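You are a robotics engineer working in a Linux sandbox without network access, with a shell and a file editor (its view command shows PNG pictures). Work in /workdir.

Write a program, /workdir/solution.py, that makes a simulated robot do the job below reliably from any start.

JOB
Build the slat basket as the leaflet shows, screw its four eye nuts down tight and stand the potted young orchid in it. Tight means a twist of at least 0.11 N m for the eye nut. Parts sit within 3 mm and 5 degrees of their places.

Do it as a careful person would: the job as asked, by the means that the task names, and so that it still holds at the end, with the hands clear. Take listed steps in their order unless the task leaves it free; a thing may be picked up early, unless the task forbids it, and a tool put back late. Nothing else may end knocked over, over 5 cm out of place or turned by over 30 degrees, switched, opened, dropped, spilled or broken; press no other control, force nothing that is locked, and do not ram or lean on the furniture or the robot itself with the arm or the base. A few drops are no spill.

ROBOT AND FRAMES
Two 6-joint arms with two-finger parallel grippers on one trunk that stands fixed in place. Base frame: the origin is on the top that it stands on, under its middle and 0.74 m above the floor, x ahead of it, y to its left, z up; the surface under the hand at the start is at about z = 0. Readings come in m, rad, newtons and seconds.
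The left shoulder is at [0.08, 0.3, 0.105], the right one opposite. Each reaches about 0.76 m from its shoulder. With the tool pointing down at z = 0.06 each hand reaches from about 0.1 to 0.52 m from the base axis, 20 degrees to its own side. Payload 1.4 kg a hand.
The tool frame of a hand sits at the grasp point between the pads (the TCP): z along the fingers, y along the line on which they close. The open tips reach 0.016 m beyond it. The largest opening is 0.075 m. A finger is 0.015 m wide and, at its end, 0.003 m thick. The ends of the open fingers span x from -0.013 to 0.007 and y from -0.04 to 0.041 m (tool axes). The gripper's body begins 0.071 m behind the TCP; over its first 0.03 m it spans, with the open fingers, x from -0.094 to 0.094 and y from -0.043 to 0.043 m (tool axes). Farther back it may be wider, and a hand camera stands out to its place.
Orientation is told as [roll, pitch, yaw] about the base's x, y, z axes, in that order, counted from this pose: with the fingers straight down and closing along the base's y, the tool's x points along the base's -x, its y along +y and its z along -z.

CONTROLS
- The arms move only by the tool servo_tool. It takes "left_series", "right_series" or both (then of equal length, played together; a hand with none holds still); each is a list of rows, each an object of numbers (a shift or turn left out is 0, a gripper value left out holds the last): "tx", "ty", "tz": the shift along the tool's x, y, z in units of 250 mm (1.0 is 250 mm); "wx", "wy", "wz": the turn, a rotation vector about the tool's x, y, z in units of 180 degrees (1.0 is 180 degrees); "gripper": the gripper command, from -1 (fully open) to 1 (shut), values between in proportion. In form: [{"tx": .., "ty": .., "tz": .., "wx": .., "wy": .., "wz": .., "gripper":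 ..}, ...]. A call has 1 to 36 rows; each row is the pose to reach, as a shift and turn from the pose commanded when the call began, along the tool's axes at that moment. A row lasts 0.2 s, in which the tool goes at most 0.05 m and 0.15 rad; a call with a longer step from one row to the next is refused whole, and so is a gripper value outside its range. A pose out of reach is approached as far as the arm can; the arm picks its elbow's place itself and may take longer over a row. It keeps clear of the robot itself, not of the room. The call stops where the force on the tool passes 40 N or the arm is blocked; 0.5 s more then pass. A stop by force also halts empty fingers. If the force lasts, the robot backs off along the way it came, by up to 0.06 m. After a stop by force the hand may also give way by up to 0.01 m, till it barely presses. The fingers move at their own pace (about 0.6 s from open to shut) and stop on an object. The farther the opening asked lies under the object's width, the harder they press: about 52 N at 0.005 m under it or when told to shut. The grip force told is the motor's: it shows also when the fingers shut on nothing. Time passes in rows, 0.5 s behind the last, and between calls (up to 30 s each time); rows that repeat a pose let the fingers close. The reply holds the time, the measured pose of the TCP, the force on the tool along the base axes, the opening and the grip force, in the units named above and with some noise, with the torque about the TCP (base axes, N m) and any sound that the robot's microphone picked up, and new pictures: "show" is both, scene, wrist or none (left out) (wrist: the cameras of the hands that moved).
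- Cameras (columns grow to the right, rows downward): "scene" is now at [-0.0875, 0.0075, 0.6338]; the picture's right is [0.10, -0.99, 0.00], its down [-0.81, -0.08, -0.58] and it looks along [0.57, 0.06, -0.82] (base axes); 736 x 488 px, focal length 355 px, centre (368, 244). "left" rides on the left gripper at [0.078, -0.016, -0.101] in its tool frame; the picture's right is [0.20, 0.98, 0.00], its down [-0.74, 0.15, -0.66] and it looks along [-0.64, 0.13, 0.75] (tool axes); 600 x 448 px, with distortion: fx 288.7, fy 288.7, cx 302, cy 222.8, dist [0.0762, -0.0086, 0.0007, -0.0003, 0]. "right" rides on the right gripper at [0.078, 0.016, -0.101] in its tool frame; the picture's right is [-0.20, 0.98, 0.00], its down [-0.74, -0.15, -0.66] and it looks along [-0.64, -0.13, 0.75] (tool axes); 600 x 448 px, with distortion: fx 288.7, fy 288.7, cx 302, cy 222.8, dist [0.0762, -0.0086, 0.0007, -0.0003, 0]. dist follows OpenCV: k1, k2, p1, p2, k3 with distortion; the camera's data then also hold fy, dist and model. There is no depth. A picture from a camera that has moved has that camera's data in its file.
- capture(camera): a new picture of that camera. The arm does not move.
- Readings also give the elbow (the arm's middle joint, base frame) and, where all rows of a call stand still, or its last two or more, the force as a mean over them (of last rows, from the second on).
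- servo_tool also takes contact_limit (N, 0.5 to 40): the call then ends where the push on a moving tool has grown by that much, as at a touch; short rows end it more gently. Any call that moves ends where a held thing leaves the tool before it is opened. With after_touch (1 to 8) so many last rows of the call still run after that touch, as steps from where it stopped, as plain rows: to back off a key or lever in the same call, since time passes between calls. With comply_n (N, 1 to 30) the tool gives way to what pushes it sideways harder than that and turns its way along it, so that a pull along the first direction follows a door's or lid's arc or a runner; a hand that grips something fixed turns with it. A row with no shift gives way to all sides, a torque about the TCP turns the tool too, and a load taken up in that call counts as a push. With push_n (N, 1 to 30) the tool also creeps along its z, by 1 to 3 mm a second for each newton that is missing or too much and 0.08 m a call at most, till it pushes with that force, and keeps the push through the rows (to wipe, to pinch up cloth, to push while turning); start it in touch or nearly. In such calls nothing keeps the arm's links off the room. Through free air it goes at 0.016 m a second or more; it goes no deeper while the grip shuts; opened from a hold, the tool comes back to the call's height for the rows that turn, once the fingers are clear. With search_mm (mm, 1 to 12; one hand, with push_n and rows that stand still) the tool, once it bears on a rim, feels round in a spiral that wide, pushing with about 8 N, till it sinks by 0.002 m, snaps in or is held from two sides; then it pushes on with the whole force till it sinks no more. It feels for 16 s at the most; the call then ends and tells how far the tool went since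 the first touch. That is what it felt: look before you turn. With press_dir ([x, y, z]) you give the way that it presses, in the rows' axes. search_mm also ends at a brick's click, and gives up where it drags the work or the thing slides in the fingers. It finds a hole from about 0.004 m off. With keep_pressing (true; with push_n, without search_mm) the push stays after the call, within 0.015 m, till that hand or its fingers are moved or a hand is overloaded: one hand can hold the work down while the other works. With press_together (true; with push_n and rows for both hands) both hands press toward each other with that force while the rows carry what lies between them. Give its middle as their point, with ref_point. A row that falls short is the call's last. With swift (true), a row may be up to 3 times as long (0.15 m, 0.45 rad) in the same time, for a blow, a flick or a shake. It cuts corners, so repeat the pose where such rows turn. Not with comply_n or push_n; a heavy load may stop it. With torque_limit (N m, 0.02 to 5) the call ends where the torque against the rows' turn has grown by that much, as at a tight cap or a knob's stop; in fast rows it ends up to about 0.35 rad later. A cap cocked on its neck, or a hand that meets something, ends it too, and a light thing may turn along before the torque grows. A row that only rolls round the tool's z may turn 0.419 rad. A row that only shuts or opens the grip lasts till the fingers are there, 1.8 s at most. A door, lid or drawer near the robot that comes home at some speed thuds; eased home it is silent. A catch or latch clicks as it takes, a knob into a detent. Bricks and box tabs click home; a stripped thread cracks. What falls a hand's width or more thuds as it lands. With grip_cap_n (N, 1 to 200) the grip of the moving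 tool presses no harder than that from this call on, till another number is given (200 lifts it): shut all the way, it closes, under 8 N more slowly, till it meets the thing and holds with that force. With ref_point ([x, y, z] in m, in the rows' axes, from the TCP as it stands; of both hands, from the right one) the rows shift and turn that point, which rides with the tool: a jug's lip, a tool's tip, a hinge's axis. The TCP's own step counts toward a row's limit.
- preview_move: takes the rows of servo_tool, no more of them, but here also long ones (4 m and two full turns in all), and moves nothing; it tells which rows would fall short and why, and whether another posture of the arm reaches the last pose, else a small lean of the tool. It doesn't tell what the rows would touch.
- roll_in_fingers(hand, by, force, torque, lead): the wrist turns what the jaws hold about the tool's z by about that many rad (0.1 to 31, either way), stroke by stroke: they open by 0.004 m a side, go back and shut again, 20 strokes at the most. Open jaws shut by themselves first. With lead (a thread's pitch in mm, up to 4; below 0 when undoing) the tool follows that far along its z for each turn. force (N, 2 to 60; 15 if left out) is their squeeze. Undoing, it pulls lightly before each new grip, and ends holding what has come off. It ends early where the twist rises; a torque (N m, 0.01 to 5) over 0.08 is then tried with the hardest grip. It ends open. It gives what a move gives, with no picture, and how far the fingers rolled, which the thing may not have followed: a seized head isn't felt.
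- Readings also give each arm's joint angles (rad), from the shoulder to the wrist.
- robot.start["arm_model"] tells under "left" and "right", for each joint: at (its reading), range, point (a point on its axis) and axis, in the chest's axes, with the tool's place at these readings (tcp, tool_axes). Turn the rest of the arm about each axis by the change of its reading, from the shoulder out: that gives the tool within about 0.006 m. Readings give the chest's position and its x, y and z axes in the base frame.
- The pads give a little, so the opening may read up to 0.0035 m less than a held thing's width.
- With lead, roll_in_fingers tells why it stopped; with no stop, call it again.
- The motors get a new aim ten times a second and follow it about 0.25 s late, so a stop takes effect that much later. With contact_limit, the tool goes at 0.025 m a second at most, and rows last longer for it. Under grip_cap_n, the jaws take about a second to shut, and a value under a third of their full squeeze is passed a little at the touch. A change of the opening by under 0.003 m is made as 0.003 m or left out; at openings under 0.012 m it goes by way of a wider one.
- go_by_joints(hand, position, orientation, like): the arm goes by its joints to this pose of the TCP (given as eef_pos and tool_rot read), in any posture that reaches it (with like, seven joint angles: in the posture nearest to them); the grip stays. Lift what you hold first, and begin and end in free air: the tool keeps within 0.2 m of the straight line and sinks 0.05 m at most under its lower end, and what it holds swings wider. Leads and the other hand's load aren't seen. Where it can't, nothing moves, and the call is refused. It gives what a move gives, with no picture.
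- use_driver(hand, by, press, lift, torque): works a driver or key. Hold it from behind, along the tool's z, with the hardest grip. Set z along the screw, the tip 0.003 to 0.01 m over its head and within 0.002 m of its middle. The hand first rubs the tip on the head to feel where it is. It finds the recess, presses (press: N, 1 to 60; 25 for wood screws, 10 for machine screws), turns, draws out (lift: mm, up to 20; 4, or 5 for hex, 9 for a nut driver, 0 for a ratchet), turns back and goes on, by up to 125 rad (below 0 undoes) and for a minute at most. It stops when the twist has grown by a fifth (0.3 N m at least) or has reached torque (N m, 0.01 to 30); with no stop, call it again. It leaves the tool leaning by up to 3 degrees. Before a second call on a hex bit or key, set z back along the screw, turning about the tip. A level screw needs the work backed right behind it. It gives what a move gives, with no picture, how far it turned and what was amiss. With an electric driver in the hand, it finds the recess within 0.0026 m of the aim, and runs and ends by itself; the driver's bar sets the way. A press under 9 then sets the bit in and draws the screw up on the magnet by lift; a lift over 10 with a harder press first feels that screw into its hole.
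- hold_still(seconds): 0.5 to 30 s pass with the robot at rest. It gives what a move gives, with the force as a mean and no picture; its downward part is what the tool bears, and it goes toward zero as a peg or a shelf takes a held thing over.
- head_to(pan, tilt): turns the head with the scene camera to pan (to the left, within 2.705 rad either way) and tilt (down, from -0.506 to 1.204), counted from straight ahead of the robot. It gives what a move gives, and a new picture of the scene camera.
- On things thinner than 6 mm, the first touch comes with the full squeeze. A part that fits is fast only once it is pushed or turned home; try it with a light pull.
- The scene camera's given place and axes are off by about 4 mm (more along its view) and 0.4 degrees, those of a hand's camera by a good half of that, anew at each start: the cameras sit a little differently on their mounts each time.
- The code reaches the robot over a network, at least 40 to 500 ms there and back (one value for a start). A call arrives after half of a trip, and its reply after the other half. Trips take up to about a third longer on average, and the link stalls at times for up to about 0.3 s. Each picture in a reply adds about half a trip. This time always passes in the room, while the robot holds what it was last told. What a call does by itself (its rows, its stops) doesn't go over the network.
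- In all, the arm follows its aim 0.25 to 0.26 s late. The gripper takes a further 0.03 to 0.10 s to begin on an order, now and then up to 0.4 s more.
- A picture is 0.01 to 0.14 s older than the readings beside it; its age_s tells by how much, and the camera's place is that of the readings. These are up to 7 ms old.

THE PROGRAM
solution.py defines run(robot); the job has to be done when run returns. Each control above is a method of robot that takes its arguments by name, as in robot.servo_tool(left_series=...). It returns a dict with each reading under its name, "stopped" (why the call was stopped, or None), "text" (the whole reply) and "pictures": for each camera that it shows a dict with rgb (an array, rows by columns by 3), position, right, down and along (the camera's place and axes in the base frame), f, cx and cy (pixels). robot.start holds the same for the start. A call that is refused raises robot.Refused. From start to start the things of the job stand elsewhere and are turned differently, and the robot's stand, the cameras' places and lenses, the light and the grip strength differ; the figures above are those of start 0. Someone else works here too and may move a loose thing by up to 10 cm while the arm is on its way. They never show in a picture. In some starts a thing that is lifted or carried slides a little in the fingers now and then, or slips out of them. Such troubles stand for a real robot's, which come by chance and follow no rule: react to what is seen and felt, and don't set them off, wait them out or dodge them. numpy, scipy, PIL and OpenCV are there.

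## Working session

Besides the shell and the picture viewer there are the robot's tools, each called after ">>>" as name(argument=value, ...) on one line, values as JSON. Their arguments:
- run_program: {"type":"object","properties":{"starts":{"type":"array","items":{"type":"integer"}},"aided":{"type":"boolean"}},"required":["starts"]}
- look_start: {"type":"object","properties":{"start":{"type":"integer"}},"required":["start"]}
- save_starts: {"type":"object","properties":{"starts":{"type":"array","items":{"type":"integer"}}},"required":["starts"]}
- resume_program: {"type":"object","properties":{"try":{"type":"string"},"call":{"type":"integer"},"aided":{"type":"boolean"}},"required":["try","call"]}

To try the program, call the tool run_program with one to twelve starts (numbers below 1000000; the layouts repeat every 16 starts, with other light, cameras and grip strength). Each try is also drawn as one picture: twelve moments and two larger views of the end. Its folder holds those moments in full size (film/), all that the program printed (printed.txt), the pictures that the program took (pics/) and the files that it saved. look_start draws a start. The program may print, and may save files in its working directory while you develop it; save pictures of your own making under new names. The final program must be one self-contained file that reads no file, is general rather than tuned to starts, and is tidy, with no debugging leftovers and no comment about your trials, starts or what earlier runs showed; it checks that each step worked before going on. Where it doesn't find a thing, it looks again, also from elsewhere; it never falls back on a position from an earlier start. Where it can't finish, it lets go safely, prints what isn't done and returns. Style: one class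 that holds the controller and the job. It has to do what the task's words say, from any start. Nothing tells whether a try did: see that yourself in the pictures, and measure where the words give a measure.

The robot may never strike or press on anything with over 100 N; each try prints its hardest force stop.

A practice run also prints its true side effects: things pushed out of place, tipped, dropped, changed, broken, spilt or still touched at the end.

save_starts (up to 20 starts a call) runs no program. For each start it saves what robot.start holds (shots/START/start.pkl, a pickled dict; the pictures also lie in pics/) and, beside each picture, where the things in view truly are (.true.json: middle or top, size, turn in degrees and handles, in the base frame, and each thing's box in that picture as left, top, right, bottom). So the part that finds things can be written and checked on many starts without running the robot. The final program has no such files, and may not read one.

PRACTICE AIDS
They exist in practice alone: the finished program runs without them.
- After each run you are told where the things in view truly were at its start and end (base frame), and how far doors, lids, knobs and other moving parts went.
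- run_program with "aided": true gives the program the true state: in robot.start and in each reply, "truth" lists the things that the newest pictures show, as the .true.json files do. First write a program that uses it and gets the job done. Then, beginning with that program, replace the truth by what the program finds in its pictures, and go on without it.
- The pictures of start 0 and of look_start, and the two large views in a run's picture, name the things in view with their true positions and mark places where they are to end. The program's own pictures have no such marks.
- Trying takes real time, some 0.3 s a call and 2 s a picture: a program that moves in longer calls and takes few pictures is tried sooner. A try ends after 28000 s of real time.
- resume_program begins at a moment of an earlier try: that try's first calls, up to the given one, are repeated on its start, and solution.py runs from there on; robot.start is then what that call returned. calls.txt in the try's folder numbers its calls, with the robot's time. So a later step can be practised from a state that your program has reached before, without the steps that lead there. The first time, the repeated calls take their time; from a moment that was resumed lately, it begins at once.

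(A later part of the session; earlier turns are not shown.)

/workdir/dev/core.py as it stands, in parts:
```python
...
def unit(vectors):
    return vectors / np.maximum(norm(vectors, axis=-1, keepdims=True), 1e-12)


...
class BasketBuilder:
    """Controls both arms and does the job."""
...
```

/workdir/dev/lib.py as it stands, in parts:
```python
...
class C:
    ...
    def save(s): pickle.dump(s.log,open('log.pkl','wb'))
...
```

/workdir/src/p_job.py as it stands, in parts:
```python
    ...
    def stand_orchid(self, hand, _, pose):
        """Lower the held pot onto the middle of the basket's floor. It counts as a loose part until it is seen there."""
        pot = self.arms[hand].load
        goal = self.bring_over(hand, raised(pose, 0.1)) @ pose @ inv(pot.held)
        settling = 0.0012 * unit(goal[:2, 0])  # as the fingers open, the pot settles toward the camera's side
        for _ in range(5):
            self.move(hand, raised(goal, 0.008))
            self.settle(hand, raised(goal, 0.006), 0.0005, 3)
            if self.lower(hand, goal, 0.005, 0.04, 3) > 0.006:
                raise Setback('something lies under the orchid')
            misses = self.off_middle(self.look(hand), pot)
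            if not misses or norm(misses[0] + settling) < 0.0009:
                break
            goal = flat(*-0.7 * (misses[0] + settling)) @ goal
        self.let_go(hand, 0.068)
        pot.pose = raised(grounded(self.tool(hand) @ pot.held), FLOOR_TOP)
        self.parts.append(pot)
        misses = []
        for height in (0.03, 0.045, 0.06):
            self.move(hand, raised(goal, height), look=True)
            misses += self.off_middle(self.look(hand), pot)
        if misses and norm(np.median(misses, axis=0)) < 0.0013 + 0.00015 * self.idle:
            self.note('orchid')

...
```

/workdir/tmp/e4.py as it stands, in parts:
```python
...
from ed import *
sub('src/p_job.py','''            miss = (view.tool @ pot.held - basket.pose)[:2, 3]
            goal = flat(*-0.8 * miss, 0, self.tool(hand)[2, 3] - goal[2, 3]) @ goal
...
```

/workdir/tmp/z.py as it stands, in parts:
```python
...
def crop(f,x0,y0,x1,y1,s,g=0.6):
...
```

>>> run_program(starts=[81,85,90,83,82], aided=true)

```text
start 81: the program did not end by itself; ended at 634 s after 270 calls; force stops 0; side effects: slat orchid is still touched; picture: runs/053_start81/film.png
truly, at the start (base frame, m): slat basket floor middle [0.189, -0.007, 0.049], turned 163.0 degrees; dark slat middle [0.235, 0.338, 0.008], turned 172.0 degrees; dark slat middle [0.368, 0.209, 0.008], turned -86.0 degrees; pale slat middle [0.565, -0.272, 0.008], turned -47.0 degrees; pale slat middle [0.382, -0.149, 0.008], turned -91.0 degrees; dark slat middle [0.449, 0.225, 0.008], turned -86.0 degrees; dark slat middle [0.575, 0.324, 0.008], turned 17.0 degrees; pale slat middle [0.255, -0.198, 0.008], turned -112.0 degrees; pale slat middle [0.464, -0.088, 0.008], turned -39.0 degrees; potted young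 orchid middle [0.331, -0.034, 0.06], turned -89.0 degrees; eye nut middle [0.361, 0.355, 0.006], turned -105.0 degrees; eye nut middle [0.498, 0.015, 0.006], turned 96.0 degrees; eye nut middle [0.383, 0.046, 0.006], turned -148.0 degrees; eye nut middle [0.329, -0.149, 0.006], turned 66.0 degrees; blue mister middle [0.401, 0.462, 0.042], turned -90.0 degrees; blue mister middle [0.453, 0.462, 0.042], turned -90.0 degrees
truly, at the end (base frame, m): slat basket floor middle [0.158, 0.104, 0.049], turned 105.0 degrees; dark slat middle [0.144, 0.154, 0.068], turned -165.0 degrees; dark slat middle [0.143, 0.154, 0.038], turned 15.0 degrees; pale slat middle [0.109, 0.09, 0.083], turned 105.0 degrees; pale slat middle [0.208, 0.119, 0.053], turned -74.0 degrees; dark slat middle [0.172, 0.054, 0.038], turned -164.0 degrees; dark slat middle [0.172, 0.054, 0.068], turned 16.0 degrees; pale slat middle [0.109, 0.09, 0.053], turned -74.0 degrees; pale slat middle [0.208, 0.117, 0.083], turned -74.0 degrees; potted young orchid middle [0.16, 0.103, 0.09], turned -104.0 degrees; eye nut middle [0.498, 0.015, 0.006], turned 96.0 degrees; eye nut middle [0.383, 0.046, 0.006], turned -148.0 degrees; eye nut middle [0.329, -0.149, 0.006], turned 66.0 degrees

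start 85: the program did not end by itself; ended at 600 s after 265 calls; force stops 0; side effects: eye nut is still touched; picture: runs/053_start85/film.png
truly, at the start (base frame, m): slat basket floor middle [0.166, 0.022, 0.049], turned -6.0 degrees; dark slat middle [0.197, 0.422, 0.008], turned 140.0 degrees; dark slat middle [0.424, 0.38, 0.008], turned -104.0 degrees; pale slat middle [0.188, -0.112, 0.008], turned -176.0 degrees; pale slat middle [0.492, 0.106, 0.008], turned 102.0 degrees; dark slat middle [0.341, 0.084, 0.008], turned 94.0 degrees; dark slat middle [0.481, 0.282, 0.008], turned -85.0 degrees; pale slat middle [0.258, 0.208, 0.008], turned 157.0 degrees; pale slat middle [0.595, -0.044, 0.008], turned -180.0 degrees; potted young orchid middle [0.551, -0.201, 0.06], turned 7.0 degrees; eye nut middle [0.283, 0.106, 0.006], turned 163.0 degrees; eye nut middle [0.318, 0.332, 0.006], turned 142.0 degrees; eye nut middle [0.267, -0.203, 0.006], turned -75.0 degrees; eye nut middle [0.43, -0.176, 0.006], turned 76.0 degrees; slat basket leaflet middle [0.641, 0.218, 0.133], turned -91.0 degrees; blue mister middle [0.401, 0.562, 0.042], turned -90.0 degrees
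truly, at the end (base frame, m): slat basket floor middle [0.212, -0.089, 0.049], turned -120.0 degrees; dark slat middle [0.186, -0.134, 0.068], turned -30.0 degrees; dark slat middle [0.238, -0.045, 0.067], turned 149.0 degrees; pale slat middle [0.168, -0.063, 0.053], turned -120.0 degrees; pale slat middle [0.257, -0.115, 0.053], turned 60.0 degrees; dark slat middle [0.186, -0.134, 0.038], turned 150.0 degrees; dark slat middle [0.238, -0.045, 0.037], turned -31.0 degrees; pale slat middle [0.168, -0.063, 0.083], turned 59.0 degrees; pale slat middle [0.257, -0.115, 0.083], turned -121.0 degrees; potted young orchid middle [0.551, -0.201, 0.06], turned 7.0 degrees; eye nut middle [0.193, -0.018, 0.11], turned -149.0 degrees; eye nut middle [0.318, 0.332, 0.006], turned 142.0 degrees; eye nut middle [0.272, -0.288, 0.006], turned 27.0 degrees; eye nut middle [0.43, -0.176, 0.006], turned 76.0 degrees

start 90: the program did not end by itself; ended at 541 s after 222 calls; force stops 0; side effects: none; picture: runs/053_start90/film.png
truly, at the start (base frame, m): slat basket floor middle [0.275, -0.061, 0.049], turned 8.0 degrees; dark slat middle [0.384, 0.208, 0.008], turned -98.0 degrees; dark slat middle [0.189, 0.128, 0.008], turned 92.0 degrees; pale slat middle [0.326, -0.306, 0.008], turned -176.0 degrees; pale slat middle [0.209, -0.318, 0.008], turned 94.0 degrees; dark slat middle [0.47, 0.087, 0.008], turned -103.0 degrees; dark slat middle [0.43, -0.059, 0.008], turned 145.0 degrees; pale slat middle [0.435, -0.352, 0.008], turned 87.0 degrees; pale slat middle [0.467, -0.204, 0.008], turned -120.0 degrees; potted young orchid middle [0.379, -0.505, 0.06], turned -162.0 degrees; eye nut middle [0.138, 0.03, 0.006], turned -162.0 degrees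; eye nut middle [0.132, 0.177, 0.006], turned -75.0 degrees; eye nut middle [0.289, -0.198, 0.006], turned 94.0 degrees; eye nut middle [0.56, -0.298, 0.006], turned 109.0 degrees; blue mister middle [0.401, 0.362, 0.042], turned -90.0 degrees; blue mister middle [0.453, 0.362, 0.042], turned -90.0 degrees
truly, at the end (base frame, m): slat basket floor middle [0.213, -0.088, 0.049], turned 60.0 degrees; dark slat middle [0.239, -0.043, 0.068], turned -30.0 degrees; dark slat middle [0.186, -0.133, 0.038], turned -31.0 degrees; pale slat middle [0.168, -0.061, 0.053], turned -121.0 degrees; pale slat middle [0.168, -0.062, 0.083], turned -121.0 degrees; dark slat middle [0.186, -0.132, 0.067], turned -31.0 degrees; dark slat middle [0.24, -0.044, 0.038], turned 149.0 degrees; pale slat middle [0.258, -0.114, 0.052], turned -121.0 degrees; pale slat middle [0.257, -0.115, 0.082], turned -121.0 degrees; potted young orchid middle [0.379, -0.505, 0.06], turned -162.0 degrees; eye nut middle [0.138, 0.03, 0.006], turned -162.0 degrees; eye nut middle [0.132, 0.177, 0.006], turned -75.0 degrees; eye nut middle [0.232, -0.159, 0.108], turned 136.0 degrees; eye nut middle [0.56, -0.298, 0.006], turned 109.0 degrees; slat basket leaflet middle [0.629, -0.039, 0.133], turned -89.0 degrees

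start 83: the program did not end by itself; ended at 622 s after 289 calls; force stops 0; side effects: slat orchid is still touched; picture: runs/053_start83/film.png
truly, at the start (base frame, m): slat basket floor middle [0.431, 0.081, 0.049], turned -138.0 degrees; dark slat middle [0.334, 0.272, 0.008], turned 38.0 degrees; dark slat middle [0.465, 0.303, 0.008], turned 81.0 degrees; pale slat middle [0.365, -0.315, 0.008], turned -73.0 degrees; pale slat middle [0.38, -0.14, 0.008], turned -88.0 degrees; dark slat middle [0.215, 0.034, 0.008], turned -27.0 degrees; dark slat middle [0.192, 0.228, 0.008], turned -68.0 degrees; pale slat middle [0.443, -0.178, 0.008], turned -90.0 degrees; pale slat middle [0.493, -0.147, 0.008], turned -103.0 degrees; potted young orchid middle [0.222, -0.324, 0.06], turned -70.0 degrees; eye nut middle [0.185, 0.12, 0.006], turned -133.0 degrees; eye nut middle [0.314, -0.065, 0.006], turned -114.0 degrees; eye nut middle [0.264, -0.156, 0.006], turned -93.0 degrees; eye nut middle [0.151, -0.195, 0.006], turned 165.0 degrees; blue mister middle [0.401, 0.462, 0.042], turned -90.0 degrees; blue mister middle [0.453, 0.462, 0.042], turned -90.0 degrees
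truly, at the end (base frame, m): slat basket floor middle [0.308, -0.232, 0.049], turned 73.0 degrees; dark slat middle [0.324, -0.182, 0.038], turned -16.0 degrees; dark slat middle [0.293, -0.281, 0.038], turned -17.0 degrees; pale slat middle [0.259, -0.217, 0.053], turned 73.0 degrees; pale slat middle [0.358, -0.246, 0.053], turned -106.0 degrees; dark slat middle [0.322, -0.182, 0.068], turned -17.0 degrees; dark slat middle [0.293, -0.281, 0.068], turned -17.0 degrees; pale slat middle [0.358, -0.248, 0.083], turned -106.0 degrees; pale slat middle [0.258, -0.217, 0.083], turned -107.0 degrees; potted young orchid middle [0.309, -0.232, 0.095], turned -116.0 degrees; eye nut middle [0.185, 0.12, 0.006], turned -133.0 degrees; eye nut middle [0.459, -0.412, 0.018], turned -10.0 degrees; eye nut middle [0.216, 0.538, 0.018], turned 52.0 degrees; eye nut middle [0.443, -0.344, 0.018], turned 123.0 degrees; slat basket leaflet middle [0.646, 0.04, 0.133], turned -91.0 degrees

start 82: the program did not end by itself; ended at 571 s after 261 calls; force stops 0; side effects: none; picture: runs/053_start82/film.png
truly, at the start (base frame, m): slat basket floor middle [0.374, -0.171, 0.049], turned 87.0 degrees; dark slat middle [0.17, 0.088, 0.008], turned 175.0 degrees; dark slat middle [0.239, -0.022, 0.008], turned -139.0 degrees; pale slat middle [0.521, -0.565, 0.008], turned 150.0 degrees; pale slat middle [0.172, -0.21, 0.008], turned 94.0 degrees; dark slat middle [0.365, 0.136, 0.008], turned 148.0 degrees; dark slat middle [0.505, 0.045, 0.008], turned 81.0 degrees; pale slat middle [0.473, -0.46, 0.008], turned -178.0 degrees; pale slat middle [0.385, -0.38, 0.008], turned -11.0 degrees; potted young orchid middle [0.33, -0.56, 0.06], turned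 -160.0 degrees; eye nut middle [0.423, -0.009, 0.006], turned 55.0 degrees; eye nut middle [0.327, 0.041, 0.006], turned 9.0 degrees; eye nut middle [0.343, -0.305, 0.006], turned -101.0 degrees; eye nut middle [0.547, -0.405, 0.006], turned -115.0 degrees; blue mister middle [0.401, 0.262, 0.042], turned -90.0 degrees; blue mister middle [0.453, 0.318, 0.042], turned -90.0 degrees
truly, at the end (base frame, m): slat basket floor middle [0.22, -0.034, 0.049], turned 86.0 degrees; dark slat middle [0.215, -0.085, 0.067], turned 176.0 degrees; dark slat middle [0.216, -0.086, 0.038], turned 176.0 degrees; pale slat middle [0.271, -0.037, 0.083], turned -94.0 degrees; pale slat middle [0.169, -0.03, 0.082], turned 86.0 degrees; dark slat middle [0.223, 0.018, 0.038], turned 176.0 degrees; dark slat middle [0.223, 0.018, 0.068], turned 176.0 degrees; pale slat middle [0.271, -0.037, 0.053], turned -94.0 degrees; pale slat middle [0.168, -0.03, 0.052], turned 86.0 degrees; eye nut middle [0.423, -0.009, 0.006], turned 55.0 degrees; eye nut middle [0.164, -0.082, 0.108], turned -29.0 degrees; eye nut middle [0.547, -0.405, 0.006], turned -115.0 degrees; white blanking plug middle [0.297, 0.262, 0.021], turned -90.0 degrees; red dripper middle [0.349, 0.262, 0.027], turned -90.0 degrees; blue mister middle [0.401, 0.262, 0.042], turned -90.0 degrees; white blanking plug middle [0.297, 0.318, 0.021], turned -90.0 degrees
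```

```bash
cd /workdir; for s in 81 83 90 82 85; do echo == $s; grep -h 'OFF\|Setback\|Traceback\|Error' runs/053_start$s/out.txt | cut -c1-140| head -24; done; for s in 81 90; do echo; grep -n 'grasp .*pale slat(.*,8[0-9]\.[0-9] ' runs/053_start$s/out.txt | head -3; done
```

```text
== 81
 237  573.0   OFF [[4.  0.2]] true [ 4.  0. 41.] cam [-0.2 -0.9] held True
 243  581.0   OFF [[1. 1.]] true [ 1.  1. 41.] cam [-0.2 -0.9] held True
 245  585.6   OFF [[0.6 0.2]] true [ 1.  1. 41.] cam [-0.2 -0.8] held False
 246  588.1   OFF [[0.7 0.4]] true [ 1.  1. 41.] cam [-0.2 -0.9] held False
 247  590.4   OFF [[0.9 0.6]] true [ 1.  1. 41.] cam [-0.2 -0.9] held False
 265  626.2   OFF [[ 1.8 -0.9]] true [ 3. -1. 41.] cam [-0.5  0.8] held True
== 83
 174  415.9   !! Setback the pale slat is not in the fingers
Setback: the pale slat is not in the fingers.
 251  566.1   OFF [[-2.2 -2.7]] true [-1. -3. 41.] cam [-0.9 -0.2] held True
 257  573.0   OFF [[ 2.2 -0.2]] true [ 3. -1. 41.] cam [-0.9 -0.2] held True
 261  578.3   OFF [[-0. -0.]] true [ 0.  0. 41.] cam [-0.9 -0.2] held True
 265  583.4   OFF [[2.  1.1]] true [ 2.  1. 41.] cam [-0.9 -0.2] held True
 269  588.5   OFF [[1.3 0.2]] true [ 2.  0. 41.] cam [-0.9 -0.2] held True
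 271  592.9   OFF [[1.5 0.2]] true [ 1.  0. 41.] cam [-0.9 -0.2] held False
 272  595.3   OFF [[1.7 0.3]] true [ 1.  0. 41.] cam [-0.9 -0.2] held False
 273  597.2   OFF [[1.7 0.3]] true [ 1.  0. 41.] cam [-0.9 -0.2] held False
 287  619.5   OFF [[ 0.2 -1.7]] true [ 1. -2. 41.] cam [-0.9 -0.2] held True
== 90
== 82
== 85
 208  463.4    !! Setback the nut is not in the fingers
Setback: the nut is not in the fingers.

618: 205  500.1 > grasp left pale slat(263.2,103.9,81.5 y105 t0) 50
```

```bash
cd /workdir; for s in 81 83 90 82; do echo == $s; n=$(grep -n 'grasp .*pale slat.\?(.*,8[0-9]\.[0-9] ' runs/053_start$s/out.txt | cut -d: -f1); for k in $n; do sed -n "$((k-2)),$((k+20))p" runs/053_start$s/out.txt | grep -v 'park\|lower\|find_b\|parts' | cut -c1-175; echo; done; [ -z "$n" ] && tail -5 runs/053_start$s/out.txt | cut -c1-170; done
```

```text
== 81
 205  500.1 . L 14  (261.8,114.6,129.7 y105 t30) F [0.4, 0.0, 1.3] Tz 0.03 w 0.0357 
 205  500.1 sight floor n358 e0.86 c0.88 s1.7(212.9,90.2,-1.0 y105 t0) moved [-1.3  0.2 -1. ] TRUE d(0.9,1.2) z49.0 yaw105 tilt0
 205  500.1 > grasp left pale slat(263.2,103.9,81.5 y105 t0) 50
 206  502.3  . L 3  (261.8,113.4,111.5 y105 t30) F [-0.1, 0.3, -0.1] Tz 0.0 w 0.0357 
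 207  503.4  . L 1  (260.5,112.8,106.6 y105 t30) F [0.3, 0.2, 0.7] Tz 0.01 w 0.0357 
 208  504.8   . L 3 {'contact_limit': 8} (261.3,110.4,94.4 y105 t30) F [0.5, 0.7, 0.7] Tz -0.04 w 0.0357 
 209  506.5  . L 3 {'grip_cap_n': 200} (261.5,110.5,94.6 y105 t30) F [-0.2, 0.4, 0.6] Tz -0.03 w 0.015 
 210  512.0 . L 23  (262.5,206.9,94.6 y105 t31) F [-0.3, -2.6, 0.9] Tz 0.08 w 0.015 
 211  513.7 . L 3  (261.4,210.1,94.2 y105 t31) F [-0.3, 0.5, -0.7] Tz -0.02 w 0.036 
 211  513.7 > survey
 212  517.4   . L 14  (312.9,296.7,494.1 y178 t85) F [-0.7, -0.7, 0.0] Tz -0.01 w 0.036 
 213  518.8 > calibrate left
 214  525.1 . L 14  (261.0,206.6,128.1 y106 t30) F [0.2, 0.7, 0.8] Tz 0.0 w 0.036 
 214  525.1 sight floor n352 e0.88 c0.89 s9.2(212.9,184.4,-2.3 y105 t1) moved [-2.1  0.7 -2.3] TRUE d(-0.1,2.4) z49.0 yaw106 tilt0
 214  525.1 > grasp left pale slat(263.5,197.5,79.9 y105 t1) 50

== 83
 221  499.2 . R 15  (267.3,-106.0,127.3 y-105 t20) F [0.3, 0.1, -0.5] Tz -0.01 w 0.036 
 221  499.2 sight floor n367 e0.78 c0.82 s5.7(215.2,-86.7,-1.0 y-105 t0) moved [-2.9  1.3 -1. ] TRUE d(0.2,-2.7) z49.0 yaw75 tilt0
 221  499.2 > grasp right pale slat(265.5,-100.9,81.3 y-105 t0) 25
 222  501.9  . R 3  (264.3,-106.9,106.8 y-105 t20) F [0.5, 0.5, 1.0] Tz 0.01 w 0.036 
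 223  503.1   . R 3 {'contact_limit': 8} (264.2,-106.4,94.5 y-105 t20) F [0.6, -0.2, 1.0] Tz -0.02 w 0.036 
 224  504.7  . R 3 {'grip_cap_n': 200} (263.6,-106.4,93.4 y-105 t21) F [0.9, 0.2, 1.3] Tz -0.01 w 0.0152 
 225  509.9 . R 23  (265.8,-203.8,95.8 y-106 t21) F [1.6, 1.5, -0.2] Tz -0.03 w 0.0152 
 226  511.4 . R 3  (265.9,-205.0,95.3 y-105 t21) F [0.3, 0.5, 0.2] Tz -0.02 w 0.036 
 226  511.4 > survey
 227  514.9   . R 14  (311.9,-298.9,491.5 y-180 t85) F [0.6, -0.2, -0.8] Tz 0.05 w 0.036 
 228  516.0 > calibrate right
 229  521.5 . R 14  (268.1,-206.5,127.2 y-107 t30) F [1.0, -0.1, 1.2] Tz -0.02 w 0.036 
 229  521.5 sight floor n347 e0.80 c0.83 s6.5(215.7,-182.6,-2.1 y-106 t0) moved [-4.3 -0.3 -2.1] TRUE d(-1.3,-4.6) z49.0 yaw74 tilt0
 229  521.5 > grasp right pale slat(266.2,-196.1,80.2 y-106 t0) 50
 230  524.1  . R 3  (264.8,-203.8,106.8 y-106 t30) F [-0.7, 0.7, 0.4] Tz -0.07 w 0.036 

 229  521.5 . R 14  (268.1,-206.5,127.2 y-107 t30) F [1.0, -0.1, 1.2] Tz -0.02 w 0.036 
 229  521.5 sight floor n347 e0.80 c0.83 s6.5(215.7,-182.6,-2.1 y-106 t0) moved [-4.3 -0.3 -2.1] TRUE d(-1.3,-4.6) z49.0 yaw74 tilt0
 229  521.5 > grasp right pale slat(266.2,-196.1,80.2 y-106 t0) 50
 230  524.1  . R 3  (264.8,-203.8,106.8 y-106 t30) F [-0.7, 0.7, 0.4] Tz -0.07 w 0.036 
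 231  525.4   . R 3 {'contact_limit': 8} (262.6,-204.1,93.2 y-106 t29) F [0.7, 0.5, 0.9] Tz -0.01 w 0.036 
 232  526.8  . R 3 {'grip_cap_n': 200} (263.9,-204.3,93.1 y-106 t29) F [-0.5, -0.1, -0.1] Tz -0.03 w 0.0148 
 233  532.8 . R 27  (356.4,-261.2,92.8 y-107 t30) F [-3.6, 2.4, 1.1] Tz -0.07 w 0.0148 
 234  534.2 . R 3  (362.3,-263.3,92.2 y-106 t29) F [-0.5, 0.7, 0.4] Tz -0.02 w 0.036 
 234  534.2 > survey
 235  537.7   . R 14  (311.6,-299.0,493.2 y-178 t85) F [-0.1, 0.9, 0.0] Tz -0.01 w 0.036 
 236  538.8 > add orchid
 236  538.8  > choose_grip [orchid(225.1,-327.8,0.0 y-0 t0)]
 237  538.8  < choose_grip [right orchid(225.1,-327.8,0.0 y-0 t0) 8] cpu 0.1
 237  538.8  > take right orchid(225.1,-327.8,0.0 y-0 t0) 8

== 90
 218  528.4   . R 16 {'swift': True, 'torque_limit': 0.13} (230.9,-161.2,117.1 y135 t1) F [1.0, -4.9, 27.0] Tz 0.02 w 0.0044 
 219  531.5   . R 11 {'swift': True} (234.5,-158.2,125.2 y-45 t1) F [0.1, 0.4, -0.4] Tz 0.01 w 0.0377 
 220  533.3   . R 4 {'swift': True} (232.4,-158.4,120.1 y-45 t3) F [-2.0, 0.2, 25.4] Tz 0.01 w 0.0044 
 221  537.2   . R 16 {'swift': True, 'torque_limit': 0.13} (231.2,-161.0,117.3 y136 t1) F [1.9, -4.3, 26.7] Tz 0.01 w 0.0044 
watchdog kill
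== 82
 257  559.7   . R 16 {'swift': True, 'torque_limit': 0.13} (161.8,-79.7,119.6 y151 t2) F [1.3, -2.3, 23.9] Tz 0.03 w 0.0047 
 258  562.7   . R 11 {'swift': True} (164.0,-79.6,124.5 y-29 t0) F [0.5, 0.7, 0.3] Tz 0.01 w 0.0377 
 259  564.4   . R 4 {'swift': True} (163.4,-81.5,118.9 y-30 t2) F [-4.3, -0.4, 28.2] Tz 0.02 w 0.0047 
 260  568.2   . R 16 {'swift': True, 'torque_limit': 0.13} (161.4,-79.3,119.6 y151 t3) F [-0.6, -2.0, 24.5] Tz 0.04 w 0.0047 
watchdog kill
```

```bash
cd /workdir; python3 - <<'E'
def sub(p,a,b):
    s=open(p).read(); assert s.count(a)==1,(p,a,s.count(a)); open(p,'w').write(s.replace(a,b))
sub('src/p_job.py','''        settling = 0.0012 * unit(goal[:2, 0])  # as the fingers open, the pot settles toward the camera's side
        for _ in range(5):''','''        settling = 0.0006 * unit(goal[:2, 0])  # allows for the pot to settle toward the camera's side when let go
        for _ in range(7):''')
sub('src/p_job.py',"< 0.0013 + 0.00015 * self.idle:","< 0.0014 + 0.00015 * self.idle:")
E
python3 dev/build.py; python3 dev/build.py solution.py; cp solution.py tmp/solution_v3.py; python3 -c "
import solution as s; print(s.run, s.BasketBuilder.shift_basket)"; rm -rf __pycache__; grep -c "truth\|pickle\|open(" solution.py; awk 'length>135' solution.py | wc -l; pgrep -fa "mock|python" | head -5
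```

```text
<function run at 0x7f1a47e77100> <function BasketBuilder.shift_basket at 0x7f1a47a8dda0>
0
0
```

>>> run_program(starts=[118,119,120,121,122,123,124,125,126,127])

```text
start 118: the program ran to its end; ended at 1488 s after 628 calls; force stops 1, the hardest at 41 N; side effects: none; picture: runs/054_start118/film.png
truly, at the start (base frame, m): slat basket floor middle [0.365, -0.15, 0.049], turned -90.0 degrees; dark slat middle [0.253, -0.192, 0.008], turned -101.0 degrees; dark slat middle [0.193, -0.086, 0.008], turned 81.0 degrees; pale slat middle [0.365, -0.338, 0.008], turned -98.0 degrees; pale slat middle [0.469, -0.237, 0.008], turned -85.0 degrees; dark slat middle [0.458, 0.069, 0.008], turned -70.0 degrees; dark slat middle [0.248, 0.106, 0.008], turned -105.0 degrees; pale slat middle [0.365, -0.494, 0.008], turned -13.0 degrees; pale slat middle [0.144, -0.358, 0.008], turned -94.0 degrees; potted young orchid middle [0.288, -0.358, 0.06], turned -7.0 degrees; eye nut middle [0.367, 0.034, 0.006], turned -87.0 degrees; eye nut middle [0.125, 0.046, 0.006], turned 19.0 degrees; eye nut middle [0.214, -0.305, 0.006], turned -88.0 degrees; eye nut middle [0.291, -0.045, 0.006], turned 145.0 degrees; blue mister middle [0.401, 0.262, 0.042], turned -90.0 degrees; blue mister middle [0.453, 0.318, 0.042], turned -90.0 degrees
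truly, at the end (base frame, m): slat basket floor middle [0.259, 0.079, 0.049], turned -59.0 degrees; dark slat middle [0.286, 0.035, 0.067], turned -149.0 degrees; dark slat middle [0.233, 0.123, 0.037], turned 31.0 degrees; pale slat middle [0.215, 0.052, 0.082], turned -60.0 degrees; pale slat middle [0.304, 0.106, 0.052], turned -60.0 degrees; dark slat middle [0.286, 0.035, 0.037], turned -149.0 degrees; dark slat middle [0.233, 0.123, 0.067], turned -149.0 degrees; pale slat middle [0.215, 0.052, 0.052], turned 121.0 degrees; pale slat middle [0.304, 0.106, 0.082], turned -59.0 degrees; potted young orchid middle [0.26, 0.079, 0.09], turned 24.0 degrees; eye nut middle [0.188, 0.097, 0.108], turned -31.0 degrees; eye nut middle [0.242, 0.008, 0.108], turned -67.0 degrees; eye nut middle [0.331, 0.061, 0.108], turned -155.0 degrees; eye nut middle [0.277, 0.151, 0.108], turned 20.0 degrees
The basket is built and the orchid stands in it.

start 119: the program ran to its end; ended at 1528 s after 660 calls; force stops 0; side effects: none; picture: runs/054_start119/film.png
truly, at the start (base frame, m): slat basket floor middle [0.384, 0.014, 0.049], turned 91.0 degrees; dark slat middle [0.16, 0.147, 0.008], turned 131.0 degrees; dark slat middle [0.371, 0.22, 0.008], turned 108.0 degrees; pale slat middle [0.289, -0.379, 0.008], turned 153.0 degrees; pale slat middle [0.296, -0.264, 0.008], turned 31.0 degrees; dark slat middle [0.441, 0.182, 0.008], turned -95.0 degrees; dark slat middle [0.586, 0.301, 0.008], turned 10.0 degrees; pale slat middle [0.408, -0.174, 0.008], turned -91.0 degrees; pale slat middle [0.511, -0.256, 0.008], turned 161.0 degrees; potted young orchid middle [0.16, -0.088, 0.06], turned 144.0 degrees; eye nut middle [0.525, 0.366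, 0.006], turned -167.0 degrees; eye nut middle [0.273, -0.071, 0.006], turned 52.0 degrees; eye nut middle [0.355, -0.138, 0.006], turned 133.0 degrees; eye nut middle [0.486, -0.137, 0.006], turned 71.0 degrees; blue mister middle [0.401, 0.462, 0.042], turned -90.0 degrees; blue mister middle [0.453, 0.462, 0.042], turned -90.0 degrees
truly, at the end (base frame, m): slat basket floor middle [0.254, 0.106, 0.049], turned 123.0 degrees; dark slat middle [0.283, 0.063, 0.067], turned 33.0 degrees; dark slat middle [0.226, 0.15, 0.037], turned -147.0 degrees; pale slat middle [0.298, 0.135, 0.052], turned -57.0 degrees; pale slat middle [0.21, 0.078, 0.082], turned 123.0 degrees; dark slat middle [0.283, 0.063, 0.037], turned 33.0 degrees; dark slat middle [0.226, 0.15, 0.067], turned 33.0 degrees; pale slat middle [0.297, 0.135, 0.082], turned -57.0 degrees; pale slat middle [0.21, 0.077, 0.052], turned -57.0 degrees; potted young orchid middle [0.254, 0.106, 0.09], turned 177.0 degrees; eye nut middle [0.326, 0.091, 0.108], turned -136.0 degrees; eye nut middle [0.269, 0.178, 0.108], turned -157.0 degrees; eye nut middle [0.182, 0.121, 0.108], turned -4.0 degrees; eye nut middle [0.239, 0.034, 0.108], turned 179.0 degrees
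Setback: the nut is not in the fingers.
The basket is built and the orchid stands in it.

start 120: the program ran to its end; ended at 1228 s after 560 calls; force stops 0; side effects: none; picture: runs/054_start120/film.png
truly, at the start (base frame, m): slat basket floor middle [0.361, 0.132, 0.049], turned -91.0 degrees; dark slat middle [0.166, 0.069, 0.008], turned -163.0 degrees; dark slat middle [0.337, 0.383, 0.008], turned -105.0 degrees; pale slat middle [0.466, -0.025, 0.008], turned -111.0 degrees; pale slat middle [0.216, -0.309, 0.008], turned -84.0 degrees; dark slat middle [0.168, 0.301, 0.008], turned -59.0 degrees; dark slat middle [0.437, 0.4, 0.008], turned 38.0 degrees; pale slat middle [0.588, -0.246, 0.008], turned 160.0 degrees; pale slat middle [0.145, -0.203, 0.008], turned 86.0 degrees; potted young orchid middle [0.38, -0.124, 0.06], turned -48.0 degrees; eye nut middle [0.187, 0.158, 0.006], turned 153.0 degrees; eye nut middle [0.485, 0.275, 0.006], turned 96.0 degrees; eye nut middle [0.387, -0.012, 0.006], turned 128.0 degrees; eye nut middle [0.152, -0.089, 0.006], turned 27.0 degrees; blue mister middle [0.401, 0.512, 0.042], turned -90.0 degrees; blue mister middle [0.453, 0.512, 0.042], turned -90.0 degrees
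truly, at the end (base frame, m): slat basket floor middle [0.233, -0.058, 0.049], turned -130.0 degrees; dark slat middle [0.2, -0.098, 0.067], turned 140.0 degrees; dark slat middle [0.2, -0.097, 0.037], turned 140.0 degrees; pale slat middle [0.193, -0.025, 0.082], turned -129.0 degrees; pale slat middle [0.273, -0.091, 0.052], turned 50.0 degrees; dark slat middle [0.266, -0.019, 0.067], turned -40.0 degrees; dark slat middle [0.266, -0.019, 0.037], turned -39.0 degrees; pale slat middle [0.193, -0.024, 0.052], turned -130.0 degrees; pale slat middle [0.273, -0.091, 0.082], turned 50.0 degrees; potted young orchid middle [0.234, -0.058, 0.09], turned -43.0 degrees; eye nut middle [0.226, 0.015, 0.108], turned -169.0 degrees; eye nut middle [0.306, -0.051, 0.108], turned -57.0 degrees; eye nut middle [0.16, -0.065, 0.108], turned 162.0 degrees; eye nut middle [0.24, -0.131, 0.108], turned 104.0 degrees
The basket is built and the orchid stands in it.

start 121: the program ran to its end; ended at 1341 s after 604 calls; force stops 0; side effects: none; picture: runs/054_start121/film.png
truly, at the start (base frame, m): slat basket floor middle [0.318, 0.162, 0.049], turned -86.0 degrees; dark slat middle [0.222, 0.396, 0.008], turned -9.0 degrees; dark slat middle [0.222, 0.302, 0.008], turned 159.0 degrees; pale slat middle [0.315, -0.005, 0.008], turned -56.0 degrees; pale slat middle [0.163, 0.153, 0.008], turned 17.0 degrees; dark slat middle [0.463, 0.366, 0.008], turned 82.0 degrees; dark slat middle [0.236, 0.49, 0.008], turned 13.0 degrees; pale slat middle [0.372, 0.312, 0.008], turned -123.0 degrees; pale slat middle [0.14, -0.033, 0.008], turned 156.0 degrees; potted young orchid middle [0.366, -0.266, 0.06], turned -27.0 degrees; eye nut middle [0.455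, 0.134, 0.006], turned 154.0 degrees; eye nut middle [0.177, 0.229, 0.006], turned -105.0 degrees; eye nut middle [0.431, -0.125, 0.006], turned -80.0 degrees; eye nut middle [0.172, 0.04, 0.006], turned -5.0 degrees; slat basket leaflet middle [0.597, 0.113, 0.133], turned -91.0 degrees; blue mister middle [0.403, 0.562, 0.042], turned -90.0 degrees
truly, at the end (base frame, m): slat basket floor middle [0.223, -0.108, 0.049], turned -117.0 degrees; dark slat middle [0.247, -0.062, 0.037], turned -27.0 degrees; dark slat middle [0.2, -0.155, 0.067], turned -28.0 degrees; pale slat middle [0.178, -0.084, 0.082], turned -117.0 degrees; pale slat middle [0.269, -0.132, 0.082], turned 63.0 degrees; dark slat middle [0.2, -0.154, 0.037], turned 153.0 degrees; dark slat middle [0.247, -0.062, 0.067], turned -28.0 degrees; pale slat middle [0.177, -0.084, 0.052], turned 62.0 degrees; pale slat middle [0.269, -0.132, 0.052], turned 63.0 degrees; potted young orchid middle [0.224, -0.109, 0.09], turned 20.0 degrees; eye nut middle [0.293, -0.086, 0.108], turned -64.0 degrees; eye nut middle [0.201, -0.038, 0.108], turned 176.0 degrees; eye nut middle [0.153, -0.13, 0.108], turned -66.0 degrees; eye nut middle [0.246, -0.178, 0.108], turned -94.0 degrees
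Setback: the arm was stopped on its way.
The basket is built and the orchid stands in it.

start 122: the program ran to its end; ended at 1439 s after 552 calls; force stops 2, the hardest at 43 N; side effects: none; picture: runs/054_start122/film.png
truly, at the start (base frame, m): slat basket floor middle [0.275, -0.061, 0.049], turned 8.0 degrees; dark slat middle [0.384, 0.208, 0.008], turned -98.0 degrees; dark slat middle [0.189, 0.128, 0.008], turned 92.0 degrees; pale slat middle [0.326, -0.306, 0.008], turned -176.0 degrees; pale slat middle [0.209, -0.318, 0.008], turned 94.0 degrees; dark slat middle [0.47, 0.087, 0.008], turned -103.0 degrees; dark slat middle [0.43, -0.059, 0.008], turned 145.0 degrees; pale slat middle [0.435, -0.352, 0.008], turned 87.0 degrees; pale slat middle [0.467, -0.204, 0.008], turned -120.0 degrees; potted young orchid middle [0.379, -0.505, 0.06], turned -162.0 degrees; eye nut middle [0.138, 0.03, 0.006], turned -162.0 degrees; eye nut middle [0.132, 0.177, 0.006], turned -75.0 degrees; eye nut middle [0.289, -0.198, 0.006], turned 94.0 degrees; eye nut middle [0.56, -0.298, 0.006], turned 109.0 degrees; blue mister middle [0.401, 0.362, 0.042], turned -90.0 degrees; blue mister middle [0.453, 0.362, 0.042], turned -90.0 degrees
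truly, at the end (base frame, m): slat basket floor middle [0.207, -0.089, 0.049], turned 60.0 degrees; dark slat middle [0.233, -0.044, 0.067], turned -30.0 degrees; dark slat middle [0.181, -0.134, 0.037], turned -30.0 degrees; pale slat middle [0.162, -0.063, 0.052], turned -120.0 degrees; pale slat middle [0.163, -0.062, 0.082], turned -120.0 degrees; dark slat middle [0.181, -0.134, 0.067], turned -30.0 degrees; dark slat middle [0.233, -0.044, 0.037], turned 150.0 degrees; pale slat middle [0.252, -0.115, 0.052], turned -120.0 degrees; pale slat middle [0.252, -0.115, 0.082], turned -120.0 degrees; potted young orchid middle [0.208, -0.089, 0.09], turned -41.0 degrees; eye nut middle [0.188, -0.018, 0.108], turned -56.0 degrees; eye nut middle [0.278, -0.07, 0.108], turned 107.0 degrees; eye nut middle [0.227, -0.16, 0.108], turned 93.0 degrees; eye nut middle [0.136, -0.108, 0.108], turned 127.0 degrees
Setback: the orchid is not where it was seen.
The basket is built and the orchid stands in it.

start 123: the program ran to its end; ended at 1277 s after 562 calls; force stops 0; side effects: none; picture: runs/054_start123/film.png
truly, at the start (base frame, m): slat basket floor middle [0.351, 0.044, 0.049], turned -92.0 degrees; dark slat middle [0.39, 0.325, 0.008], turned -61.0 degrees; dark slat middle [0.15, 0.296, 0.008], turned 109.0 degrees; pale slat middle [0.153, 0.038, 0.008], turned -22.0 degrees; pale slat middle [0.22, -0.208, 0.008], turned 91.0 degrees; dark slat middle [0.264, 0.32, 0.008], turned 93.0 degrees; dark slat middle [0.289, 0.212, 0.008], turned 171.0 degrees; pale slat middle [0.36, -0.155, 0.008], turned -118.0 degrees; pale slat middle [0.469, -0.269, 0.008], turned 83.0 degrees; potted young orchid middle [0.463, -0.113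, 0.06], turned -154.0 degrees; eye nut middle [0.341, 0.156, 0.006], turned 119.0 degrees; eye nut middle [0.169, 0.125, 0.006], turned -35.0 degrees; eye nut middle [0.267, -0.148, 0.006], turned -99.0 degrees; eye nut middle [0.475, 0.107, 0.006], turned -160.0 degrees; blue mister middle [0.401, 0.462, 0.042], turned -90.0 degrees; blue mister middle [0.453, 0.462, 0.042], turned -90.0 degrees
truly, at the end (base frame, m): slat basket floor middle [0.192, -0.087, 0.049], turned -114.0 degrees; dark slat middle [0.213, -0.04, 0.037], turned -24.0 degrees; dark slat middle [0.171, -0.134, 0.067], turned -24.0 degrees; pale slat middle [0.145, -0.066, 0.052], turned -114.0 degrees; pale slat middle [0.239, -0.108, 0.052], turned 66.0 degrees; dark slat middle [0.171, -0.134, 0.037], turned -24.0 degrees; dark slat middle [0.214, -0.04, 0.067], turned 156.0 degrees; pale slat middle [0.239, -0.108, 0.082], turned -114.0 degrees; pale slat middle [0.145, -0.066, 0.082], turned 66.0 degrees; potted young orchid middle [0.192, -0.088, 0.09], turned -134.0 degrees; eye nut middle [0.123, -0.113, 0.108], turned 134.0 degrees; eye nut middle [0.261, -0.061, 0.108], turned -60.0 degrees; eye nut middle [0.166, -0.018, 0.108], turned 177.0 degrees; eye nut middle [0.218, -0.156, 0.108], turned -76.0 degrees
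Setback: the dark slat is not in the fingers.
The basket is built and the orchid stands in it.

start 124: the program ran to its end; ended at 1236 s after 547 calls; force stops 1, the hardest at 42 N; side effects: none; picture: runs/054_start124/film.png
truly, at the start (base frame, m): slat basket floor middle [0.356, 0.05, 0.049], turned -91.0 degrees; dark slat middle [0.224, 0.192, 0.008], turned 55.0 degrees; dark slat middle [0.197, 0.38, 0.008], turned -63.0 degrees; pale slat middle [0.339, -0.157, 0.008], turned -93.0 degrees; pale slat middle [0.485, 0.061, 0.008], turned -62.0 degrees; dark slat middle [0.416, 0.225, 0.008], turned -93.0 degrees; dark slat middle [0.473, 0.35, 0.008], turned 98.0 degrees; pale slat middle [0.246, -0.134, 0.008], turned -22.0 degrees; pale slat middle [0.465, -0.186, 0.008], turned -36.0 degrees; potted young orchid middle [0.269, -0.327, 0.06], turned -32.0 degrees; eye nut middle [0.37, 0.243, 0.006], turned -89.0 degrees; eye nut middle [0.248, 0.047, 0.006], turned -124.0 degrees; eye nut middle [0.272, -0.055, 0.006], turned 171.0 degrees; eye nut middle [0.477, -0.28, 0.006], turned 137.0 degrees; blue mister middle [0.401, 0.462, 0.042], turned -90.0 degrees; blue mister middle [0.453, 0.462, 0.042], turned -90.0 degrees
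truly, at the end (base frame, m): slat basket floor middle [0.218, 0.064, 0.049], turned -76.0 degrees; dark slat middle [0.205, 0.115, 0.037], turned -166.0 degrees; dark slat middle [0.205, 0.114, 0.067], turned 14.0 degrees; pale slat middle [0.167, 0.051, 0.082], turned -76.0 degrees; pale slat middle [0.268, 0.076, 0.082], turned -76.0 degrees; dark slat middle [0.231, 0.014, 0.067], turned 14.0 degrees; dark slat middle [0.23, 0.014, 0.037], turned -166.0 degrees; pale slat middle [0.167, 0.052, 0.052], turned 104.0 degrees; pale slat middle [0.268, 0.077, 0.052], turned 104.0 degrees; potted young orchid middle [0.218, 0.065, 0.09], turned -2.0 degrees; eye nut middle [0.256, 0.127, 0.108], turned 18.0 degrees; eye nut middle [0.18, 0.001, 0.108], turned -35.0 degrees; eye nut middle [0.281, 0.026, 0.108], turned 6.0 degrees; eye nut middle [0.155, 0.102, 0.108], turned 167.0 degrees
The basket is built and the orchid stands in it.

start 125: the program ran to its end; ended at 1421 s after 608 calls; force stops 1, the hardest at 40 N; side effects: none; picture: runs/054_start125/film.png
truly, at the start (base frame, m): slat basket floor middle [0.424, 0.04, 0.049], turned -148.0 degrees; dark slat middle [0.172, 0.07, 0.008], turned 167.0 degrees; dark slat middle [0.151, 0.208, 0.008], turned 118.0 degrees; pale slat middle [0.366, -0.09, 0.008], turned -7.0 degrees; pale slat middle [0.211, -0.061, 0.008], turned -39.0 degrees; dark slat middle [0.486, 0.233, 0.008], turned -114.0 degrees; dark slat middle [0.385, 0.233, 0.008], turned 94.0 degrees; pale slat middle [0.409, -0.233, 0.008], turned 68.0 degrees; pale slat middle [0.552, -0.259, 0.008], turned 170.0 degrees; potted young orchid middle [0.155, -0.215, 0.06], turned 84.0 degrees; eye nut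 middle [0.317, 0.303, 0.006], turned -37.0 degrees; eye nut middle [0.189, 0.347, 0.006], turned -15.0 degrees; eye nut middle [0.306, -0.21, 0.006], turned 109.0 degrees; eye nut middle [0.334, 0.182, 0.006], turned 158.0 degrees; blue mister middle [0.401, 0.462, 0.042], turned -90.0 degrees; blue mister middle [0.453, 0.462, 0.042], turned -90.0 degrees
truly, at the end (base frame, m): slat basket floor middle [0.185, 0.094, 0.049], turned 100.0 degrees; dark slat middle [0.176, 0.145, 0.037], turned -169.0 degrees; dark slat middle [0.194, 0.043, 0.037], turned -170.0 degrees; pale slat middle [0.134, 0.084, 0.052], turned 100.0 degrees; pale slat middle [0.134, 0.085, 0.082], turned -79.0 degrees; dark slat middle [0.175, 0.145, 0.067], turned -169.0 degrees; dark slat middle [0.195, 0.043, 0.067], turned -170.0 degrees; pale slat middle [0.236, 0.104, 0.052], turned 100.0 degrees; pale slat middle [0.236, 0.104, 0.082], turned -80.0 degrees; potted young orchid middle [0.186, 0.093, 0.09], turned 165.0 degrees; eye nut middle [0.246, 0.052, 0.108], turned -158.0 degrees; eye nut middle [0.125, 0.136, 0.108], turned 169.0 degrees; eye nut middle [0.144, 0.033, 0.108], turned -43.0 degrees; eye nut middle [0.227, 0.154, 0.108], turned -162.0 degrees
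Setback: the slat sticks on the rods.
The basket is built and the orchid stands in it.

start 126: the program ran to its end; ended at 1301 s after 609 calls; force stops 0; side effects: none; picture: runs/054_start126/film.png
truly, at the start (base frame, m): slat basket floor middle [0.325, -0.079, 0.049], turned -84.0 degrees; dark slat middle [0.389, 0.196, 0.008], turned 92.0 degrees; dark slat middle [0.163, 0.159, 0.008], turned 127.0 degrees; pale slat middle [0.332, -0.379, 0.008], turned 21.0 degrees; pale slat middle [0.35, -0.259, 0.008], turned -78.0 degrees; dark slat middle [0.351, 0.085, 0.008], turned 164.0 degrees; dark slat middle [0.456, 0.134, 0.008], turned 85.0 degrees; pale slat middle [0.505, -0.413, 0.008], turned -155.0 degrees; pale slat middle [0.489, -0.147, 0.008], turned -94.0 degrees; potted young orchid middle [0.171, -0.203, 0.06], turned 20.0 degrees; eye nut middle [0.176, -0.075, 0.006], turned -140.0 degrees; eye nut middle [0.441, 0.265, 0.006], turned -133.0 degrees; eye nut middle [0.51, -0.327, 0.006], turned 47.0 degrees; eye nut middle [0.267, -0.207, 0.006], turned 41.0 degrees; blue mister middle [0.401, 0.362, 0.042], turned -90.0 degrees; blue mister middle [0.453, 0.362, 0.042], turned -90.0 degrees
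truly, at the end (base frame, m): slat basket floor middle [0.213, 0.058, 0.049], turned -68.0 degrees; dark slat middle [0.194, 0.106, 0.067], turned -157.0 degrees; dark slat middle [0.233, 0.01, 0.037], turned 22.0 degrees; pale slat middle [0.165, 0.038, 0.052], turned 112.0 degrees; pale slat middle [0.261, 0.078, 0.052], turned 112.0 degrees; dark slat middle [0.193, 0.107, 0.037], turned -158.0 degrees; dark slat middle [0.232, 0.01, 0.067], turned -158.0 degrees; pale slat middle [0.165, 0.038, 0.082], turned -68.0 degrees; pale slat middle [0.261, 0.077, 0.082], turned -67.0 degrees; potted young orchid middle [0.213, 0.057, 0.09], turned 102.0 degrees; eye nut middle [0.145, 0.086, 0.108], turned 164.0 degrees; eye nut middle [0.281, 0.03, 0.108], turned -167.0 degrees; eye nut middle [0.241, 0.126, 0.108], turned 14.0 degrees; eye nut middle [0.185, -0.01, 0.108], turned 117.0 degrees
The basket is built and the orchid stands in it.

start 127: the program ran to its end; ended at 1463 s after 654 calls; force stops 1, the hardest at 41 N; side effects: none; picture: runs/054_start127/film.png
truly, at the start (base frame, m): slat basket floor middle [0.37, 0.007, 0.049], turned -91.0 degrees; dark slat middle [0.158, 0.049, 0.008], turned 180.0 degrees; dark slat middle [0.252, 0.152, 0.008], turned 140.0 degrees; pale slat middle [0.355, -0.384, 0.008], turned 124.0 degrees; pale slat middle [0.488, -0.08, 0.008], turned 78.0 degrees; dark slat middle [0.525, 0.267, 0.008], turned 74.0 degrees; dark slat middle [0.398, 0.16, 0.008], turned -125.0 degrees; pale slat middle [0.434, -0.305, 0.008], turned -93.0 degrees; pale slat middle [0.506, -0.284, 0.008], turned -89.0 degrees; potted young orchid middle [0.262, -0.241, 0.06], turned 98.0 degrees; eye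 nut middle [0.096, 0.174, 0.006], turned -157.0 degrees; eye nut middle [0.143, -0.063, 0.006], turned 63.0 degrees; eye nut middle [0.211, -0.127, 0.006], turned -156.0 degrees; eye nut middle [0.36, -0.186, 0.006], turned 22.0 degrees; blue mister middle [0.401, 0.362, 0.042], turned -90.0 degrees; blue mister middle [0.453, 0.362, 0.042], turned -90.0 degrees
truly, at the end (base frame, m): slat basket floor middle [0.248, 0.01, 0.049], turned -90.0 degrees; dark slat middle [0.247, -0.041, 0.037], turned 0.0 degrees; dark slat middle [0.248, -0.041, 0.067], turned 0.0 degrees; pale slat middle [0.197, 0.011, 0.082], turned -90.0 degrees; pale slat middle [0.3, 0.01, 0.052], turned 90.0 degrees; dark slat middle [0.249, 0.063, 0.037], turned 0.0 degrees; dark slat middle [0.248, 0.062, 0.067], turned -180.0 degrees; pale slat middle [0.197, 0.011, 0.052], turned -90.0 degrees; pale slat middle [0.301, 0.01, 0.082], turned -90.0 degrees; potted young orchid middle [0.248, 0.011, 0.09], turned -154.0 degrees; eye nut middle [0.3, 0.062, 0.108], turned 21.0 degrees; eye nut middle [0.196, -0.041, 0.108], turned 127.0 degrees; eye nut middle [0.196, 0.063, 0.108], turned -172.0 degrees; eye nut middle [0.3, -0.042, 0.108], turned 112.0 degrees
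Setback: the nut is not in the fingers.
Setback: the dark slat is not in the fingers.
Setback: the fingers met something at the dark slat.
Setback: the fingers met something at the dark slat.
Setback: the nut is not in the fingers.
The basket is built and the orchid stands in it.
```

```bash
cd /workdir; cmp solution.py runs/054_start127/solution.py && echo same; grep -n "#" solution.py | grep -i "start \|trial\|run \|debug\|todo" | head; grep -n "print(" solution.py; python3 - <<'E'
from PIL import Image, ImageDraw
out=Image.new('RGB',(1600,900))
for i,s in enumerate(range(118,128)):
    import glob
    f=sorted(glob.glob(f'runs/054_start{s}/film/*'))
    f=[x for x in f if x.endswith(('png','jpg'))][-1]
    im=Image.open(f).convert('RGB'); w,h=im.size
    im=im.crop((int(w*.27),int(h*.25),int(w*.73),int(h*.77))).resize((400,300),Image.LANCZOS); ImageDraw.Draw(im).text((4,4),f'{s} {f.split("/")[-1]}',fill='yellow')
    out.paste(im,(i%4*400,i//4*300))
out.save('tmp/m.png')
E
```

```text
same
1256:            turns = (0,) if seen or basket.seats else (0, np.pi / 2)  # from afar, the way its boards run hardly shows
1922:            print(f'Setback: {trouble}.')
1941:        print(f"Not done: {', '.join(self.undone())}." if self.undone() else 'The basket is built and the orchid stands in it.')
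```

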